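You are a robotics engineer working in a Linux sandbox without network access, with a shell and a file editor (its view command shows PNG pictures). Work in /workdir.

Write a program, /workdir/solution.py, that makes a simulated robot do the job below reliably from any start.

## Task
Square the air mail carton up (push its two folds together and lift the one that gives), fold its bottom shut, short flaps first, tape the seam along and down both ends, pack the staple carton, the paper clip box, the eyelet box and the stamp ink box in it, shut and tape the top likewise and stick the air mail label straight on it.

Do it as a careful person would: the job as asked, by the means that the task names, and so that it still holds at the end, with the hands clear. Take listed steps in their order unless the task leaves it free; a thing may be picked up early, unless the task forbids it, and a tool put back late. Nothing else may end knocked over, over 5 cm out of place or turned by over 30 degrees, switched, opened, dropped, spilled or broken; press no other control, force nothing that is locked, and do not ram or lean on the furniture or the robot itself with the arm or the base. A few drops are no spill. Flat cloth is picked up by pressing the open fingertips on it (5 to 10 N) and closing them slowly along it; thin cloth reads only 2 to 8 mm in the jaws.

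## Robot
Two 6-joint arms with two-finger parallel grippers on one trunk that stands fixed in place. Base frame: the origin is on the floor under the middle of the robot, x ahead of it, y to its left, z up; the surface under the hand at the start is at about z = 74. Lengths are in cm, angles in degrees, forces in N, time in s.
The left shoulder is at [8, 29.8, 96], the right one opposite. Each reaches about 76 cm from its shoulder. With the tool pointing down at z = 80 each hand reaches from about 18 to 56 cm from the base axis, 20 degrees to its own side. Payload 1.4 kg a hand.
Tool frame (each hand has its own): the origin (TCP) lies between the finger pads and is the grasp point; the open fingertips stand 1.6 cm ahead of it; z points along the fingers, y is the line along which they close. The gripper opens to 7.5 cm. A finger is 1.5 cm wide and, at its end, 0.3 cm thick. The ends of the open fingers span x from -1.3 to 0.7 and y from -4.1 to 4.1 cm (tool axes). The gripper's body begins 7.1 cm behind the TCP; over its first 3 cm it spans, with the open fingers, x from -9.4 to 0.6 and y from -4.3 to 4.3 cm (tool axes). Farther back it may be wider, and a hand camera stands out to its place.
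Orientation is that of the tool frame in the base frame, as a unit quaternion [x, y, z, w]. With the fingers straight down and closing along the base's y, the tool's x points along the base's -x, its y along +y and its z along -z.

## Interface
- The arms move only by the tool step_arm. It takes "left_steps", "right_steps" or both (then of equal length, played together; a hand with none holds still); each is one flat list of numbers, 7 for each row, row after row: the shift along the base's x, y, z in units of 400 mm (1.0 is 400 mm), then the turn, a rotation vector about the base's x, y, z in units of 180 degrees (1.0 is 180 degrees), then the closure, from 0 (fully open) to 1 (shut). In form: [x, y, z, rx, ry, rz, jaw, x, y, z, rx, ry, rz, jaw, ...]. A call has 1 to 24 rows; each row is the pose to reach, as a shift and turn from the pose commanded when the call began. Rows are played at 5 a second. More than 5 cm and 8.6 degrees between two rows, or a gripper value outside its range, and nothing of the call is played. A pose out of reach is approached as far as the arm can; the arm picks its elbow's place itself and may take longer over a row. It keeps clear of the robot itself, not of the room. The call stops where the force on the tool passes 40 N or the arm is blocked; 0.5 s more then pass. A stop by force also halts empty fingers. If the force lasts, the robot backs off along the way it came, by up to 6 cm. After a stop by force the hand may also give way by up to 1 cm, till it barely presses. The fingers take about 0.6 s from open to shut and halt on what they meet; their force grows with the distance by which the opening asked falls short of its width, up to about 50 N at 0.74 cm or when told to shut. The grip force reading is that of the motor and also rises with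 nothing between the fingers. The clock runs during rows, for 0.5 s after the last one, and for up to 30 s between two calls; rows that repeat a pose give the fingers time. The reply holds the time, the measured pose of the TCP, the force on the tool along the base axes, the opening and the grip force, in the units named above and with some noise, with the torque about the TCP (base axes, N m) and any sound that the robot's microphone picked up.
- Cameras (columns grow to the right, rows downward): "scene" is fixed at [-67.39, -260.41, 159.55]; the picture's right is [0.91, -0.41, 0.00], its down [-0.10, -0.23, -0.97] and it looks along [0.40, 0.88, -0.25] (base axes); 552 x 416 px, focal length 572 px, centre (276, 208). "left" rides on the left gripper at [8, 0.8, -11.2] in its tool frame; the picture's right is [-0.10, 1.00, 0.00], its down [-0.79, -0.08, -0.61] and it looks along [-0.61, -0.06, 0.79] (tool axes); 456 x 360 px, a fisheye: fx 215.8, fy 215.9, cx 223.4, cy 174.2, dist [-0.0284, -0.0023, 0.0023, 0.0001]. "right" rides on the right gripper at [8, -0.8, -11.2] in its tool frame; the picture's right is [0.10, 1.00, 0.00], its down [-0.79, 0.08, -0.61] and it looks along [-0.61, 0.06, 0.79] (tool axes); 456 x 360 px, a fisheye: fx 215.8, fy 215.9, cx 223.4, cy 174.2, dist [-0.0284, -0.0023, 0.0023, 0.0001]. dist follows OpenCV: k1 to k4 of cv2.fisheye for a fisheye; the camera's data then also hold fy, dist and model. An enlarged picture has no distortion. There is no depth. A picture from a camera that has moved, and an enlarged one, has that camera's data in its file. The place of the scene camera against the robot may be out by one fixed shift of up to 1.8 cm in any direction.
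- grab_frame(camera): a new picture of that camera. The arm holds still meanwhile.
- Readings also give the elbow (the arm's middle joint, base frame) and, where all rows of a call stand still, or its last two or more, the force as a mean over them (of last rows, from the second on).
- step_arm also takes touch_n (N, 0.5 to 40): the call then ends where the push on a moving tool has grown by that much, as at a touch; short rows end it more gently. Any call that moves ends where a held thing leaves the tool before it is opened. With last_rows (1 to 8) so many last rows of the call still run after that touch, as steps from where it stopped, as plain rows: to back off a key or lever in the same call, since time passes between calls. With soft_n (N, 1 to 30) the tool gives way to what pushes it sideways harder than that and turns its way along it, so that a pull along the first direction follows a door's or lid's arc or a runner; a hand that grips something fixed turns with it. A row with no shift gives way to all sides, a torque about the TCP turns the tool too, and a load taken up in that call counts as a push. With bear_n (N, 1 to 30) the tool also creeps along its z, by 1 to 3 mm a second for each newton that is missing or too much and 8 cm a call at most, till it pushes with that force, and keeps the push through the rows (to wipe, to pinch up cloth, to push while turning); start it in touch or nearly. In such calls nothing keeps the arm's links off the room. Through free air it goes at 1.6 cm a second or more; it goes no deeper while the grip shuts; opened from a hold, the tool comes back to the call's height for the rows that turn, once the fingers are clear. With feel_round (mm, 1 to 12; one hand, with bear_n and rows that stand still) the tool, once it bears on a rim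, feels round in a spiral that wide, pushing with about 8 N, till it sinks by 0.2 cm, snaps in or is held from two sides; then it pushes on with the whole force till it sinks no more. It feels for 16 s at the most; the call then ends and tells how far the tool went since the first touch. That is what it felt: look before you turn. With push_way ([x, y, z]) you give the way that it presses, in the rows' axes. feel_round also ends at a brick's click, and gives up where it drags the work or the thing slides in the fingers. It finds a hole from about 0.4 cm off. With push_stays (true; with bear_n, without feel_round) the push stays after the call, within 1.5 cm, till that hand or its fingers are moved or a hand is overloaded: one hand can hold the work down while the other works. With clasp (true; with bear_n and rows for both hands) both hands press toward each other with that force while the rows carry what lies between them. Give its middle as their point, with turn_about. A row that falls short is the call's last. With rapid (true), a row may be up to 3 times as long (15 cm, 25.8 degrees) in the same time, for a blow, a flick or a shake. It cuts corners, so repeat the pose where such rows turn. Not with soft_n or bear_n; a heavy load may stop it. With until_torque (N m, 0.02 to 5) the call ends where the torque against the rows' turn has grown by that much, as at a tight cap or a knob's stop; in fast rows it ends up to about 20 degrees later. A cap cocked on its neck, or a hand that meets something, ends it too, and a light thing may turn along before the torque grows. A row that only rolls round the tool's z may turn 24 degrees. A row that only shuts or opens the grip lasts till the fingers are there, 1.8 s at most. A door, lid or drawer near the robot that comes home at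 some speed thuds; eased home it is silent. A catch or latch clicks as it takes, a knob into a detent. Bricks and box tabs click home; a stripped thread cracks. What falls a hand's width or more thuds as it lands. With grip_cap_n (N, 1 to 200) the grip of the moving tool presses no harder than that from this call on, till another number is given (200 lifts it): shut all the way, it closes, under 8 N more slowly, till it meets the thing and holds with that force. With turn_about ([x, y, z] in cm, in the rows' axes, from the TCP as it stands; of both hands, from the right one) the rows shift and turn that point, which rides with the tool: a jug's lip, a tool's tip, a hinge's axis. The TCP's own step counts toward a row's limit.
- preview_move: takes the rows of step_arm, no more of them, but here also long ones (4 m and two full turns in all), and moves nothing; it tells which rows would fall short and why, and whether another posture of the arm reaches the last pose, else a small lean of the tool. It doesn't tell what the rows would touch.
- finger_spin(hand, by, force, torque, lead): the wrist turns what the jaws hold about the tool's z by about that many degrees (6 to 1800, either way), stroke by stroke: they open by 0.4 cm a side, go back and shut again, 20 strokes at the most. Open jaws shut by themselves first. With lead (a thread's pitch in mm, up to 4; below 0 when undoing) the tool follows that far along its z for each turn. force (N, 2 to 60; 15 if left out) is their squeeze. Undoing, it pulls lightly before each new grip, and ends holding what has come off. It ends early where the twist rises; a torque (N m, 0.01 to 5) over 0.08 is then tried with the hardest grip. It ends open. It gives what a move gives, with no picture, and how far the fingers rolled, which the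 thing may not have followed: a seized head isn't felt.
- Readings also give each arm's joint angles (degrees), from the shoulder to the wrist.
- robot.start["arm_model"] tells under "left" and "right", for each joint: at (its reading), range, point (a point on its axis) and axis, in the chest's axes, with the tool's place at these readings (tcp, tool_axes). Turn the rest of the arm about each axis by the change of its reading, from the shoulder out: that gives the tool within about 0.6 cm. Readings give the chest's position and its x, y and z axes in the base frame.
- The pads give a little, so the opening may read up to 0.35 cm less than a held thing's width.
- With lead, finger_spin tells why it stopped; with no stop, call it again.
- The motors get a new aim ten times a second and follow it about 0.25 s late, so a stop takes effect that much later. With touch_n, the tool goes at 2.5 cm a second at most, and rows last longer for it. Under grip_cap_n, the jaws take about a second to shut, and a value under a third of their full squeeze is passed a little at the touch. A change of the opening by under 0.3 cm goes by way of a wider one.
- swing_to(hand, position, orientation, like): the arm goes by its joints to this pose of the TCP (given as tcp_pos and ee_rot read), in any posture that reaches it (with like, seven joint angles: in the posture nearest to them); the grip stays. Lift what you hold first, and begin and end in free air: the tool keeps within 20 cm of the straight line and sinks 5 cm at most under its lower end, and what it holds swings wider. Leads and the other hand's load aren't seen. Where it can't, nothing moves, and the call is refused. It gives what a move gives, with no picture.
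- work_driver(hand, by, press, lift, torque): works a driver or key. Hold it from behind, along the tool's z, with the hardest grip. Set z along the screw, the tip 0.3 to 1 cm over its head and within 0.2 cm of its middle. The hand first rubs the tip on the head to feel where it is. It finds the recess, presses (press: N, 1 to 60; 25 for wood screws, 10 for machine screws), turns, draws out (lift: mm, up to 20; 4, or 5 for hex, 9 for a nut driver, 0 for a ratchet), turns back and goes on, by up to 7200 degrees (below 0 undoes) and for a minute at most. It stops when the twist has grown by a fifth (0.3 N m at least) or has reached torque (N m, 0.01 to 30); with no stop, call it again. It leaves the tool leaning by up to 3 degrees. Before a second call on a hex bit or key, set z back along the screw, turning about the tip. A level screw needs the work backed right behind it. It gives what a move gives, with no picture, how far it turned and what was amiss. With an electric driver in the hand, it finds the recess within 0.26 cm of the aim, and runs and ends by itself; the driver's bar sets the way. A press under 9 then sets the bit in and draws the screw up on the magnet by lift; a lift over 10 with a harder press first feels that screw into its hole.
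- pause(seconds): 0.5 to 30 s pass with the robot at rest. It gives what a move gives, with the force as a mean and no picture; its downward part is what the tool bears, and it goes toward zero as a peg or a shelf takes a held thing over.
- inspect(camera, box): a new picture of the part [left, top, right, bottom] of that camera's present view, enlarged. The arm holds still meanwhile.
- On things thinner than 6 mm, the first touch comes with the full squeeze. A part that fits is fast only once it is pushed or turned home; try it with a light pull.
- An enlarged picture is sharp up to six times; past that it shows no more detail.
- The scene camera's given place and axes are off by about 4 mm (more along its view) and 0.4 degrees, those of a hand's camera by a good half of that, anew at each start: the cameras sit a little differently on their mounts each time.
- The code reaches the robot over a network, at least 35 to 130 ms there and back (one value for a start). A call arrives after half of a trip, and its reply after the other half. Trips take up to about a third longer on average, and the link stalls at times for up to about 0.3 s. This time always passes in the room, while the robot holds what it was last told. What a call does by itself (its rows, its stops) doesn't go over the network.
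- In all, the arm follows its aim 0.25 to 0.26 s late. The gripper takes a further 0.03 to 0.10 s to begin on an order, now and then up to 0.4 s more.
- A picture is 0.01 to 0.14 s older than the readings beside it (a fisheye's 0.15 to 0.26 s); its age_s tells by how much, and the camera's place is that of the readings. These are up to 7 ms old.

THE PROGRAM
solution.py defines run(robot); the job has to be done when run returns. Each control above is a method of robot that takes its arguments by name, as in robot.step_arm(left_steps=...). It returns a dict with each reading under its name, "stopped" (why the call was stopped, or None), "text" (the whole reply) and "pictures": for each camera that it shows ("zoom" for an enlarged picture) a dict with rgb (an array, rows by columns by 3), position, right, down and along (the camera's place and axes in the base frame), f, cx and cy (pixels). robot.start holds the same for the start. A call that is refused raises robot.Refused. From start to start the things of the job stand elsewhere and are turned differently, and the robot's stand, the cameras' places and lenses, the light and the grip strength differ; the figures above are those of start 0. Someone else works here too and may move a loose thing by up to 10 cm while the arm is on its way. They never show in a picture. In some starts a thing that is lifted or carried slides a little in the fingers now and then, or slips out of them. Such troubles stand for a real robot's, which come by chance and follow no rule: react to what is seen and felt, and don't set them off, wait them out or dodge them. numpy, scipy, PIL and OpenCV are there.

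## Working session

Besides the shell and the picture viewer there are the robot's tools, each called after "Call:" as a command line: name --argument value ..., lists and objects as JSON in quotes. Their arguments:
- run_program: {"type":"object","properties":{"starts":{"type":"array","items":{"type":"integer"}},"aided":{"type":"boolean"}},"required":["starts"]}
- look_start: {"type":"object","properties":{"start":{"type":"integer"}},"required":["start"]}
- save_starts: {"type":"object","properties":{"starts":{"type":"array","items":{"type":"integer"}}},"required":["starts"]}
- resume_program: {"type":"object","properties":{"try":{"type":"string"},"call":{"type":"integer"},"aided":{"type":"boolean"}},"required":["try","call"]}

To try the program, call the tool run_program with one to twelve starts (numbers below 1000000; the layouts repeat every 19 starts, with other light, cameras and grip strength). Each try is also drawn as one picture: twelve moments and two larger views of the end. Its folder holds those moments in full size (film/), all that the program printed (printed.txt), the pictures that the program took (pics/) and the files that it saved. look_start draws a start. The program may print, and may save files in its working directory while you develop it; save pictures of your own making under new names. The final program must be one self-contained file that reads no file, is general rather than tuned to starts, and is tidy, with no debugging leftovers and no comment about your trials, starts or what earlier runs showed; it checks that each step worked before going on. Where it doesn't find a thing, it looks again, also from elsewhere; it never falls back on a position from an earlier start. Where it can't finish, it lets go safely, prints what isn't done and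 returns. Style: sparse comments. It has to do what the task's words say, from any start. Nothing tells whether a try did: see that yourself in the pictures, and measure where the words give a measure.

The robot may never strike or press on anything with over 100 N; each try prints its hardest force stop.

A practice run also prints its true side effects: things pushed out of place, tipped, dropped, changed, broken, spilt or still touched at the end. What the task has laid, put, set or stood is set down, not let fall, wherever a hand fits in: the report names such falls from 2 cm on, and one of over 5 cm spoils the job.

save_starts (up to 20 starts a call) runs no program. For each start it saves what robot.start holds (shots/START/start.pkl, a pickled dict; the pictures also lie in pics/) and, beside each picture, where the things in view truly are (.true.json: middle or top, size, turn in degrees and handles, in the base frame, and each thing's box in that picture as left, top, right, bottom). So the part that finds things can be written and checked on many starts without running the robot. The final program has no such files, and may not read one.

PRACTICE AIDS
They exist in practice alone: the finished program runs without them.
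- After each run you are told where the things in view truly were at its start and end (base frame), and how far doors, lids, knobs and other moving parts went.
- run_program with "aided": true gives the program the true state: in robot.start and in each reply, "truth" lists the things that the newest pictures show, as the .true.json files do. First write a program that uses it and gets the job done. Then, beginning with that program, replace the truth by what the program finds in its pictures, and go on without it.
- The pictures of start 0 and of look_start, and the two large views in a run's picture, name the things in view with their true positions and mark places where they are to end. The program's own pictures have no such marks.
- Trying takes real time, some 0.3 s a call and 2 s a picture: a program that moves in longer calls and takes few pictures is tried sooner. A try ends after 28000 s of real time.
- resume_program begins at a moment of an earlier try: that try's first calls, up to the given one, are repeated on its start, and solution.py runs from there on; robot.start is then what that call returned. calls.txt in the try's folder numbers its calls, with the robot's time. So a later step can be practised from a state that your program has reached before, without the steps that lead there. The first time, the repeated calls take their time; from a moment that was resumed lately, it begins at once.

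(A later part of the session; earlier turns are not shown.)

View /workdir/pics/m.png

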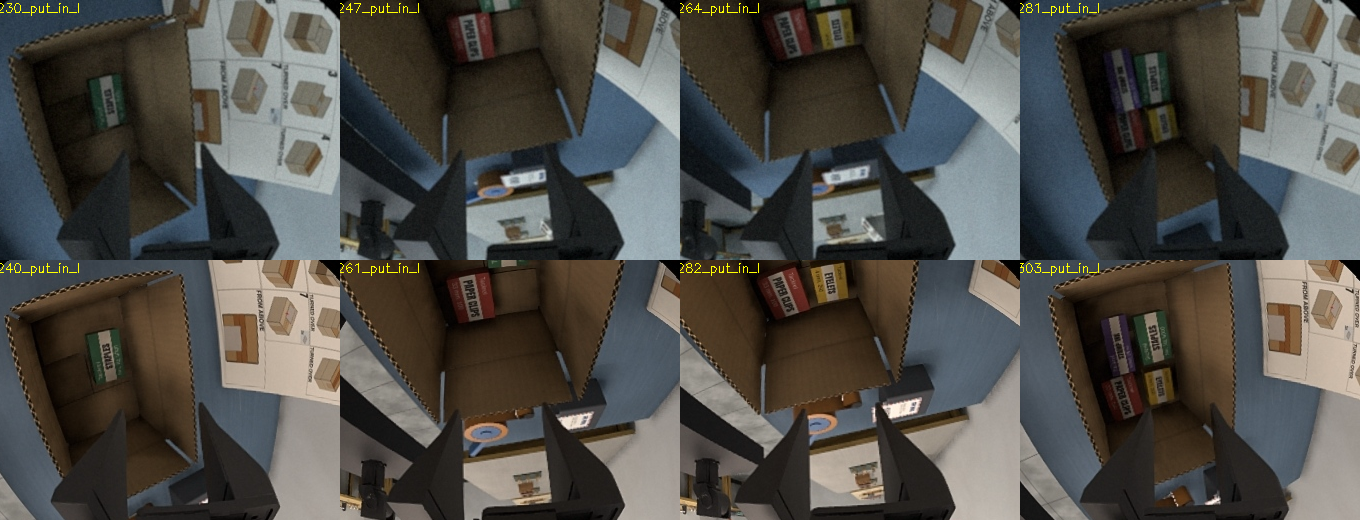

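```bash
cd /workdir; ls; wc -l src/*.py; cat mk.sh dry.sh
```

```text
__pycache__
dev
dry.sh
lg.sh
mk.sh
mont.py
pics
runs
shots
show.sh
solution.py
src
start0
tools_truth.py
   318 src/a_core.py
    99 src/b_things.py
   172 src/c_room.py
   276 src/d_eyes.py
   120 src/e_bench.py
   260 src/f_carry.py
   232 src/g_carton.py
   108 src/h_fold.py
   142 src/i_tape.py
    61 src/j_pack.py
    99 src/k_label.py
     8 src/y_run.py
   265 src/z_dev.py
  2160 total
#!/bin/bash
# usage: mk.sh files...  -> solution.py = src/[a-y]*.py + dev aids + the files
cd /workdir; cat src/[a-y]*.py src/z_dev.py "$@" > solution.py; python3 -m py_compile solution.py && echo built
#!/bin/bash
cd /workdir; export OMP_NUM_THREADS=1 OPENBLAS_NUM_THREADS=1
python3 dev/dry.py $1 $(seq 0 9) > /tmp/a.txt 2>&1 & python3 dev/dry.py $1 $(seq 10 18) > /tmp/b.txt 2>&1; wait; cat /tmp/a.txt /tmp/b.txt
```

```bash
cd /workdir; cat src/a_core.py src/b_things.py
```

```text
"""Erect, tape, pack, shut and label an air mail carton with two arms."""
import copy
import functools
import itertools

import cv2
import numpy as np
from scipy.linalg import block_diag
from scipy.spatial.distance import cdist
from scipy.spatial.transform import Rotation

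X, Y, Z = np.eye(3)
HANDS = ("left", "right")
SIDE = {"left": 1.0, "right": -1.0}
OTHER = {"left": "right", "right": "left"}
TABLE = 74.0


class Failed(Exception):
    """A step that did not work and cannot be mended."""


def vec(*a):
    return np.array(a, float)


def unit(v):
    v = np.asarray(v, float)
    return v / np.linalg.norm(v)


def rot(axis, degrees):
    return cv2.Rodrigues(unit(axis) * np.radians(degrees))[0]


def turn(rotation_vector):
    return cv2.Rodrigues(np.radians(rotation_vector))[0]


def rotvec(R):
    return Rotation.from_matrix(R).as_rotvec(degrees=True)


def wrap(angle, period=360.0):
    return (angle + period / 2) % period - period / 2


def heading(v):
    return np.degrees(np.arctan2(v[1], v[0]))


def flat(degrees):
    return vec(np.cos(np.radians(degrees)), np.sin(np.radians(degrees)), 0)


def frame(z, x):
    """Axes with z as given and x as near as possible to the given one."""
    z = unit(z)
    x = unit(x - z * np.dot(x, z))
    return np.column_stack([x, np.cross(z, x), z])


def down(yaw=0.0, lean=0.0):
    """Fingers down with the camera behind them; a lean lifts the tips toward the yaw."""
    return rot(Z, yaw) @ rot(Y, -lean) @ frame(-Z, -X)


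class Pose:
    """A rigid placement: position p and axes R."""

    def __init__(self, p=(0, 0, 0), R=np.eye(3)):
        self.p, self.R = np.array(p, float), np.array(R, float)

    def __matmul__(self, other):
        if isinstance(other, Pose):
            return Pose(self.p + self.R @ other.p, self.R @ other.R)
        return self.p + np.asarray(other, float) @ self.R.T

    def inv(self):
        return Pose(-self.R.T @ self.p, self.R.T)

    def shifted(self, d):
        return Pose(self.p + d, self.R)

    def turned(self, axis, degrees, about=None):
        Q = rot(axis, degrees)
        about = self.p if about is None else np.asarray(about, float)
        return Pose(about + Q @ (self.p - about), Q @ self.R)

    def toward(self, other, t):
        return Pose(self.p + t * (other.p - self.p), turn(t * rotvec(other.R @ self.R.T)) @ self.R)

    def gap(self, other):
        return np.linalg.norm(other.p - self.p), np.linalg.norm(rotvec(other.R @ self.R.T))

    def near(self, other, distance, angle):
        return max(np.divide(self.gap(other), (distance, angle))) < 1


# ---------------------------------------------------------------- arm model

UPPER, FORE, FORE_BEND = 26.4, np.hypot(24.5, 6.0), np.degrees(np.arctan2(6.0, 24.5))
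STIFFNESS = vec(80, 80, 80, 10, 10, 10)
FRICTION = vec(0.27, 0.52, 0.52, 0.4, 0.43, 0.37)
TIP = vec(-0.2, 0, 1.6)
OPEN = 7.5
LIMITS = np.array([[-148, 148], [-88, 118], [22, 175], [-88, 88], [2, 178], [-118, 118]], float)


def joints(hand, pose):
    """The six joint angles for a tool pose, and the arm's spare length."""
    x, _, z = pose.R.T
    wrist = pose.p - 16.63 * z - 4.4 * x - vec(6, 30 * SIDE[hand], 96)
    q1 = heading(wrist)
    out, side = flat(q1), flat(q1 + 90)
    pitch = np.degrees(np.arctan2(-z[2], z @ out))
    swing = np.degrees(np.arcsin(np.clip(z @ side, -1, 1)))
    r = wrist @ out - 2 - 7.4 * np.cos(np.radians(pitch))
    h = wrist[2] + 7.4 * np.sin(np.radians(pitch))
    d = np.hypot(r, h)
    bend = np.degrees(np.arccos(np.clip((d * d - UPPER ** 2 - FORE ** 2) / (2 * UPPER * FORE), -1, 1)))
    q2 = np.degrees(np.arctan2(r, h) - np.arctan2(FORE * np.sin(np.radians(bend)),
                                                  UPPER + FORE * np.cos(np.radians(bend))))
    q3 = bend + FORE_BEND
    q4 = wrap(pitch - (q2 + q3 - 90))
    rest = rot(Z, q1) @ rot(Y, pitch) @ rot(Z, swing) @ frame(X, -Z)
    roll = heading(rest.T @ x)
    return vec(q1, q2, q3, q4, 90 + swing, roll), UPPER + FORE - d


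def chain(hand, q):
    """The tool pose at these joint angles, with each joint's place and axis."""
    base, plane = vec(6, 30 * SIDE[hand], 96), rot(Z, q[0])
    shoulder = base + 2 * plane[:, 0]
    elbow = shoulder + UPPER * (plane @ rot(Y, q[1]))[:, 2]
    knuckle = elbow + FORE * (plane @ rot(Y, q[1] + q[2] - FORE_BEND))[:, 2]
    link = plane @ rot(Y, q[1] + q[2] + q[3] - 90)
    wrist = knuckle + 7.4 * link[:, 0]
    R = link @ rot(Z, q[4] - 90) @ frame(X, -Z) @ rot(Z, q[5])
    places = np.array([base, shoulder, elbow, knuckle, wrist, wrist])
    axes = np.array([Z, plane[:, 1], plane[:, 1], plane[:, 1], link[:, 2], R[:, 2]])
    return Pose(wrist + 16.63 * R[:, 2] + 4.4 * R[:, 0], R), places, axes


def tip(point, R):
    """The tool pose that has the fingertips at the point."""
    return Pose(point - R @ TIP, R)


def margin(hand, pose):
    """How many degrees the pose keeps from the nearest joint stop or from full stretch."""
    q, spare = joints(hand, pose)
    room = np.minimum(q - LIMITS[:, 0], LIMITS[:, 1] - q)
    room[4] -= 8
    return min(room.min(), 8 * spare)


def twist(place, axis, about):
    """The shift and turn of a point for one degree round an axis through a place."""
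    return np.r_[np.radians(np.cross(axis, about - place)), axis]


class Flaws:
    """How far an arm truly is from its readings: joint offsets, its base's shift and tilt, its camera's seat."""

    SPREAD = vec(0.6, 1.0, 0.8, 2.4, 0.9, 2.4, 0.45, 0.5, 0.4, 0.3, 0.5, 0.2, 0.2, 0.25, 0.3, 0.3, 0.3)

    def __init__(self, hand, values=np.zeros(17)):
        self.hand, self.values = hand, values
        self.foot = vec(6, 30 * SIDE[hand], 96)
        usual, places, axes = chain(hand, joints(hand, Pose((38, 22 * SIDE[hand], 84), down()))[0])
        turns = [(p, a) for p, a in zip(places, axes)] + [(self.foot, X), (self.foot, Y)]
        self.made_up = np.array([twist(p, a, usual.p)[:3] for p, a in turns])
        tilt = vec(*values[9:11] + (-0.25 * SIDE[hand], -0.9), 0)
        shift = values[6:9] + (0, 0.4 * SIDE[hand], 0.15) - np.r_[values[:6], tilt[:2]] @ self.made_up
        self.base = Pose(self.foot + shift, turn(tilt)) @ Pose(-self.foot)
        self.seat = Pose(values[11:14], turn(values[14:]))

    def offsets(self, q):
        pose, places, axes = chain(self.hand, q)
        weight = np.einsum("ij,ij->i", axes, np.cross(pose @ (-3.5, 0, -11) - places, -0.1 * Z))
        return self.values[:6] + weight * (0, 0, 0, 0.45, 1.0, 1.0) + (0, 0.7, 0, 0, 0, 0)

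    def true(self, read):
        q = joints(self.hand, read)[0]
        return self.base @ chain(self.hand, q + self.offsets(q))[0]

    def levers(self, tool, camera):
        """How each of the values shifts and turns the camera."""
        _, places, axes = chain(self.hand, joints(self.hand, tool)[0])
        turns = [(p, a) for p, a in zip(places, axes)] + [(self.foot, X), (self.foot, Y)]
        turns = np.array([twist(p, a, camera.p) for p, a in turns]) - np.pad(self.made_up, ((0, 0), (0, 3)))
        return np.vstack([turns[:6], np.eye(3, 6), turns[6:], np.kron(np.eye(2), camera.R.T)]).T

    def command(self, pose, forces, trail):
        """The command under which the soft arm stands at the pose and exerts these (force, tool point) pairs.

        The trail is dragged behind the joints, to tell which way friction acts. At a joint's stop the first
        pair's point keeps its place and the orientation gives way."""
        pose, point = self.base.inv() @ pose, forces[0][1]
        q = joints(self.hand, pose)[0]
        reached, places, axes = chain(self.hand, q)
        torques = sum(np.einsum("ij,ij->i", axes, np.cross((pose @ at - places) / 100, force)) for force, at in forces)
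        q = q - self.offsets(q) + np.degrees(torques / STIFFNESS)
        trail[:] = np.clip(trail, q - 0.5, q + 0.5)
        q = q + 2 * FRICTION * (q - trail)
        goal = chain(self.hand, q)[0] @ point + pose @ point - reached @ point
        for _ in range(10):
            q = np.clip(q, *LIMITS.T)
            reached, places, axes = chain(self.hand, q)
            miss = goal - reached @ point
            if np.linalg.norm(miss) < 0.02:
                break
            levers = np.cross(axes, reached @ point - places) * ((q > LIMITS[:, 0]) & (q < LIMITS[:, 1]))[:, None]
            q = q + np.degrees(levers @ np.linalg.solve(levers.T @ levers + 9 * np.eye(3), miss))
        return reached


class Arms:
    """Moves both arms. A waypoint is a pose, or a pose and the force that the hand is to exert there."""

    def __init__(self, robot):
        self.robot = robot
        self.last = robot.start
        self.flaws = {h: Flaws(h) for h in HANDS}
        self.want = {h: self.pose(h) for h in HANDS}
        self.told = {h: self.read(h) for h in HANDS}
        self.trail = {h: joints(h, self.read(h))[0] for h in HANDS}
        self.push = {h: np.zeros(3) for h in HANDS}
        self.point = {h: TIP for h in HANDS}
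        self.load = {h: (np.zeros(3), TIP) for h in HANDS}
        self.opening = {h: OPEN for h in HANDS}

    def read(self, hand):
        return Pose(self.last[hand + "_tcp_pos"], Rotation.from_quat(self.last[hand + "_ee_rot"]).as_matrix())

    def pose(self, hand):
        return self.flaws[hand].true(self.read(hand))

    def tip(self, hand):
        return self.pose(hand) @ TIP

    def force(self, hand):
        return np.array(self.last.get(hand + "_mean force", self.last[hand + "_force"]))

    def width(self, hand):
        return self.last[hand + "_gripper_width"]

    def wait(self, seconds=0.5):
        self.last = self.robot.pause(seconds=seconds)

    def move(self, left=None, right=None, speed=20.0, spin=40.0, opening=None, hold=0, **options):
        """Go through one waypoint or a list of them a hand; returns why that was cut short, or None."""
        paths = {h: p if isinstance(p, list) else [p] for h, p in zip(HANDS, (left, right)) if p is not None}
        legs = max(len(p) for p in paths.values())
        for h, p in paths.items():
            p = [w if isinstance(w, tuple) else (w, np.zeros(3)) for w in p]
            paths[h] = [(self.want[h], self.push[h])] + p + p[-1:] * (legs - len(p))
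            asked = opening.get(h) if isinstance(opening, dict) else opening
            self.opening[h] = self.opening[h] if asked is None else asked

        def lasts(a, b):
            far, angle = a[0].gap(b[0])
            return max(far / speed, angle / spin, np.linalg.norm(b[1] - a[1]) / (3 * speed), 1e-6)

        ends = np.cumsum([0] + [max(lasts(p[i], p[i + 1]) for p in paths.values()) for i in range(legs)])
        marks = [0.0]
        for end in ends[1:]:
            if end - marks[-1] > 0.12 or end == ends[-1]:
                marks += list(np.linspace(marks[-1], end, max(int(np.ceil((end - marks[-1]) * 5 - 1e-6)), 1) + 1)[1:])
        rows, before = [], self.told
        for t in marks[1:] + marks[-1:] * hold:
            i = int(np.clip(np.searchsorted(ends, t - 1e-9) - 1, 0, legs - 1))
            share = min((t - ends[i]) / (ends[i + 1] - ends[i]), 1.0)
            row = {}
            for h, p in paths.items():
                push = p[i][1] + share * (p[i + 1][1] - p[i][1])
                row[h] = self.flaws[h].command(p[i][0].toward(p[i + 1][0], share),
                                               [(push, self.point[h]), self.load[h]], self.trail[h])
            parts = max(int(max(np.divide(before[h].gap(row[h]), (4.9, 8.5)))) + 1 for h in row)
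            rows += [{h: before[h].toward(row[h], (k + 1) / parts) for h in row} for k in range(parts)]
            before = row
        why = self._play(rows, options)
        for h, p in paths.items():
            self.want[h], self.push[h] = (self.pose(h), np.zeros(3)) if why else p[-1]
        return why

    def _play(self, rows, options):
        size = -(-len(rows) // -(-len(rows) // 24))
        for first in range(0, len(rows), size):
            part = {h: [row[h] for row in rows[first:first + size]] for h in rows[0]}
            steps = {h + "_steps": [float(v) for pose in poses for v in
                                    (*(pose.p - self.told[h].p) / 40, *rotvec(pose.R @ self.told[h].R.T) / 180,
                                     1 - self.opening[h] / OPEN)] for h, poses in part.items()}
            self.last = self.robot.step_arm(**steps, **options)
            short = [h for h in part if any(k.startswith(h + " hand out of reach") for k in self.last)]
            why = self.last["stopped"] or ("out of reach" if short else None)
            for h, poses in part.items():
                if h in short or "the measured one" in (why or ""):
                    self.told[h] = self.read(h)
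                elif why:
                    way = [a.toward(b, t) for a, b in zip([self.told[h]] + poses, poses) for t in np.linspace(0, 1, 21)]
                    self.told[h] = min(way, key=lambda p: np.dot(p.gap(self.read(h)), (1.0, 0.2)))
                else:
                    self.told[h] = poses[-1]
            if why:
                return why
        return None

    def go(self, hand, path, **options):
        return self.move(**{hand: path}, **options)

    def shift(self, hand, by, **options):
        return self.go(hand, self.want[hand].shifted(by), **options)

    def grip(self, hand, opening, **options):
        self.go(hand, (self.want[hand], self.push[hand]), opening=opening, **options)
        return self.width(hand)


# ---------------------------------------------------------------- the things, as sets of boxes

LENGTH, WIDTH, CARD, FLAP = 21.0, 14.0, 0.38, 7.1
ROLL, LEANING = vec(-10.65, 5.95, 0), rot(Y, 28)
BOXES = {"staple carton": ("green", (7.5, 4.5, 3.0)), "stamp ink box": ("purple", (8.5, 3.4, 3.4)),
         "paper clip box": ("red", (7.0, 5.0, 2.4)), "eyelet box": ("yellow", (5.5, 4.0, 2.8))}


def box(middle, size, R=np.eye(3)):
    """A box as the 3 x 4 map of the cube from -1 to 1."""
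    return np.column_stack([R * np.array(size) / 2, middle])


def drum(middle, radius, height, count):
    half = np.pi / count / 2
    return [box(middle, (2 * radius * np.cos(half), 2 * radius * np.sin(half), height), rot(Z, 180 * k / count))
            for k in range(count)]


def carton_boxes(shape):
    """x runs along the seam, z from the bottom to the top.

    Shape: the corners' angle, then the angles of the bottom and of the top flaps, long and short by turns."""
    a, b = vec(-LENGTH / 2, -WIDTH / 2, 0), vec(LENGTH / 2, -WIDTH / 2, 0)
    side = WIDTH * flat(180 - shape[0])
    corners = [a, b, b + side, a + side]
    boxes = []
    for k in range(4):
        along = corners[(k + 1) % 4] - corners[k]
        length = np.linalg.norm(along)
        along = along / length
        out, hinge = vec(along[1], -along[0], 0), 4.65 if k % 2 else 5.05
        middle = corners[k] + along * length / 2 + out * CARD / 2
        boxes.append(box(middle, (length + 0.3, CARD, 2 * hinge), np.column_stack([along, out, Z])))
        for up, angle in ((-Z, shape[1 + k]), (Z, shape[5 + k])):
            c, s = np.cos(np.radians(angle)), np.sin(np.radians(angle))
            way = c * up - s * out
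            boxes.append(box(middle + hinge * up + way * FLAP / 2, (length - 0.2, CARD, FLAP),
                             np.column_stack([along, c * out + s * up, way])))
    return boxes


def gun_boxes(_):
    """The origin is the roller's middle; x runs from the handle to it and y toward the roll."""
    return (drum(ROLL, 5.33, 4.8, 10) + [box((-4.15, 4.6, 0), (13.6, 0.1, 4.8), rot(Z, -57))]
            + drum(ROLL + 2.42 * Z, 3.62, 0.1, 8) + [box((-23.0, 3.15, -0.25), (12.95, 1.9, 2.7))])


class Thing:
    """A pose, a shape that sets its boxes, each box's colour, and points whose colours tell it from other things.

    It counts as seen where the share "sure" of its outline is found."""

    def __init__(self, build, colours, sure=0.0, shape=(), probes=()):
        self.build, self.colours, self.sure, self.probes = build, np.array(colours), sure, probes
        self.pose, self.shape = Pose(), np.array(shape, float)

    def at(self, pose=None, shape=None):
        thing = copy.copy(self)
        thing.pose, thing.shape = pose or self.pose, np.array(self.shape if shape is None else shape, float)
        return thing

    def boxes(self):
        boxes = self.pose.R @ np.array(self.build(self.shape))
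        boxes[:, :, 3] += self.pose.p
        return boxes

    def stepped(self, step):
        return self.at(Pose(self.pose.p + step[:3], turn(step[3:6]) @ self.pose.R), self.shape + step[6:])


def lattice(xs, ys, zs):
    return np.array(list(itertools.product(xs, ys, zs)), float)


def small_box(name):
    colour, size = BOXES[name]
    return Thing(lambda shape: [box((0, 0, shape[2] / 2), shape)], [colour], 0.42, size,
                 [(lattice((-0.4, 0, 0.4), (-0.36, 0.36), (0.3, 0.8)) * size, [colour])])


CARTON = Thing(carton_boxes, ["card"] * 12, 0.7, [90] + [0] * 8)
FLAT_CARTON = Thing(carton_boxes, ["card"] * 12, 0.7, [2] + [0] * 8, [
    (lattice((-22, -15, -7, 1, 8), (-6.3,), (-10, -7, 0, 7, 10)), ["card"]),
    (np.vstack([lattice((-27, 13), (-7,), (-9, 0, 9)), lattice((-20, -7, 6), (-7,), (-15, 15))]), ["table"])])
GUN = Thing(gun_boxes, ["orange"] * 11 + ["blue"] * 9, 0.52, probes=[
    ([ROLL + 2.4 * Z + 4.4 * flat(a) for a in range(0, 360, 60)], ["orange"]),
    ([ROLL + 2.4 * Z] + [(x, 3.15, 0) for x in (-28, -26, -24, -21, -19)], ["blue"])])
LABEL = Thing(lambda _: [box((0, 0, 0), (11.4, 7.5, 0.05))], ["white"], 0.6, probes=[
    (lattice((-4.2, 0, 4.2), (-2.6, 0, 2.6), (0,)), ["white"]), (lattice((-7.2, 7.2), (-2.5, 0, 2.5), (0,)), ["dark"]),
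    (lattice((-4, 0, 4), (-5.2,), (0,)), ["dark"]), (lattice((-4, 0, 4), (5.2,), (0,)), ["dark"])])
FEEDER = Thing(lambda _: [box((2.6, 0, -3.6), (11.8, 12.0, 7.8))], ["black"])
POSTER = Thing(lambda _: [box(LEANING[:, 2] * 15.5, (0.3, 42.5, 31), LEANING)], ["white"], 0.42, probes=[
    (lattice((0,), (-19, -10, 0, 10, 19), (1.5, 8, 15)) @ LEANING.T, ["white", "card"]),
    (lattice((0,), (-12, -4, 4, 12), (6, 16, 24)) @ LEANING.T, ["card"]),
    (np.vstack([lattice((-2.5,), (-18, -6, 6, 18), (0,)), lattice((0,), (-24, 24), (0,))]), ["table"])])
POSTER_STAND = Thing(lambda _: [box((12, 0, 6), (11, 42.5, 12))], ["white"])
```

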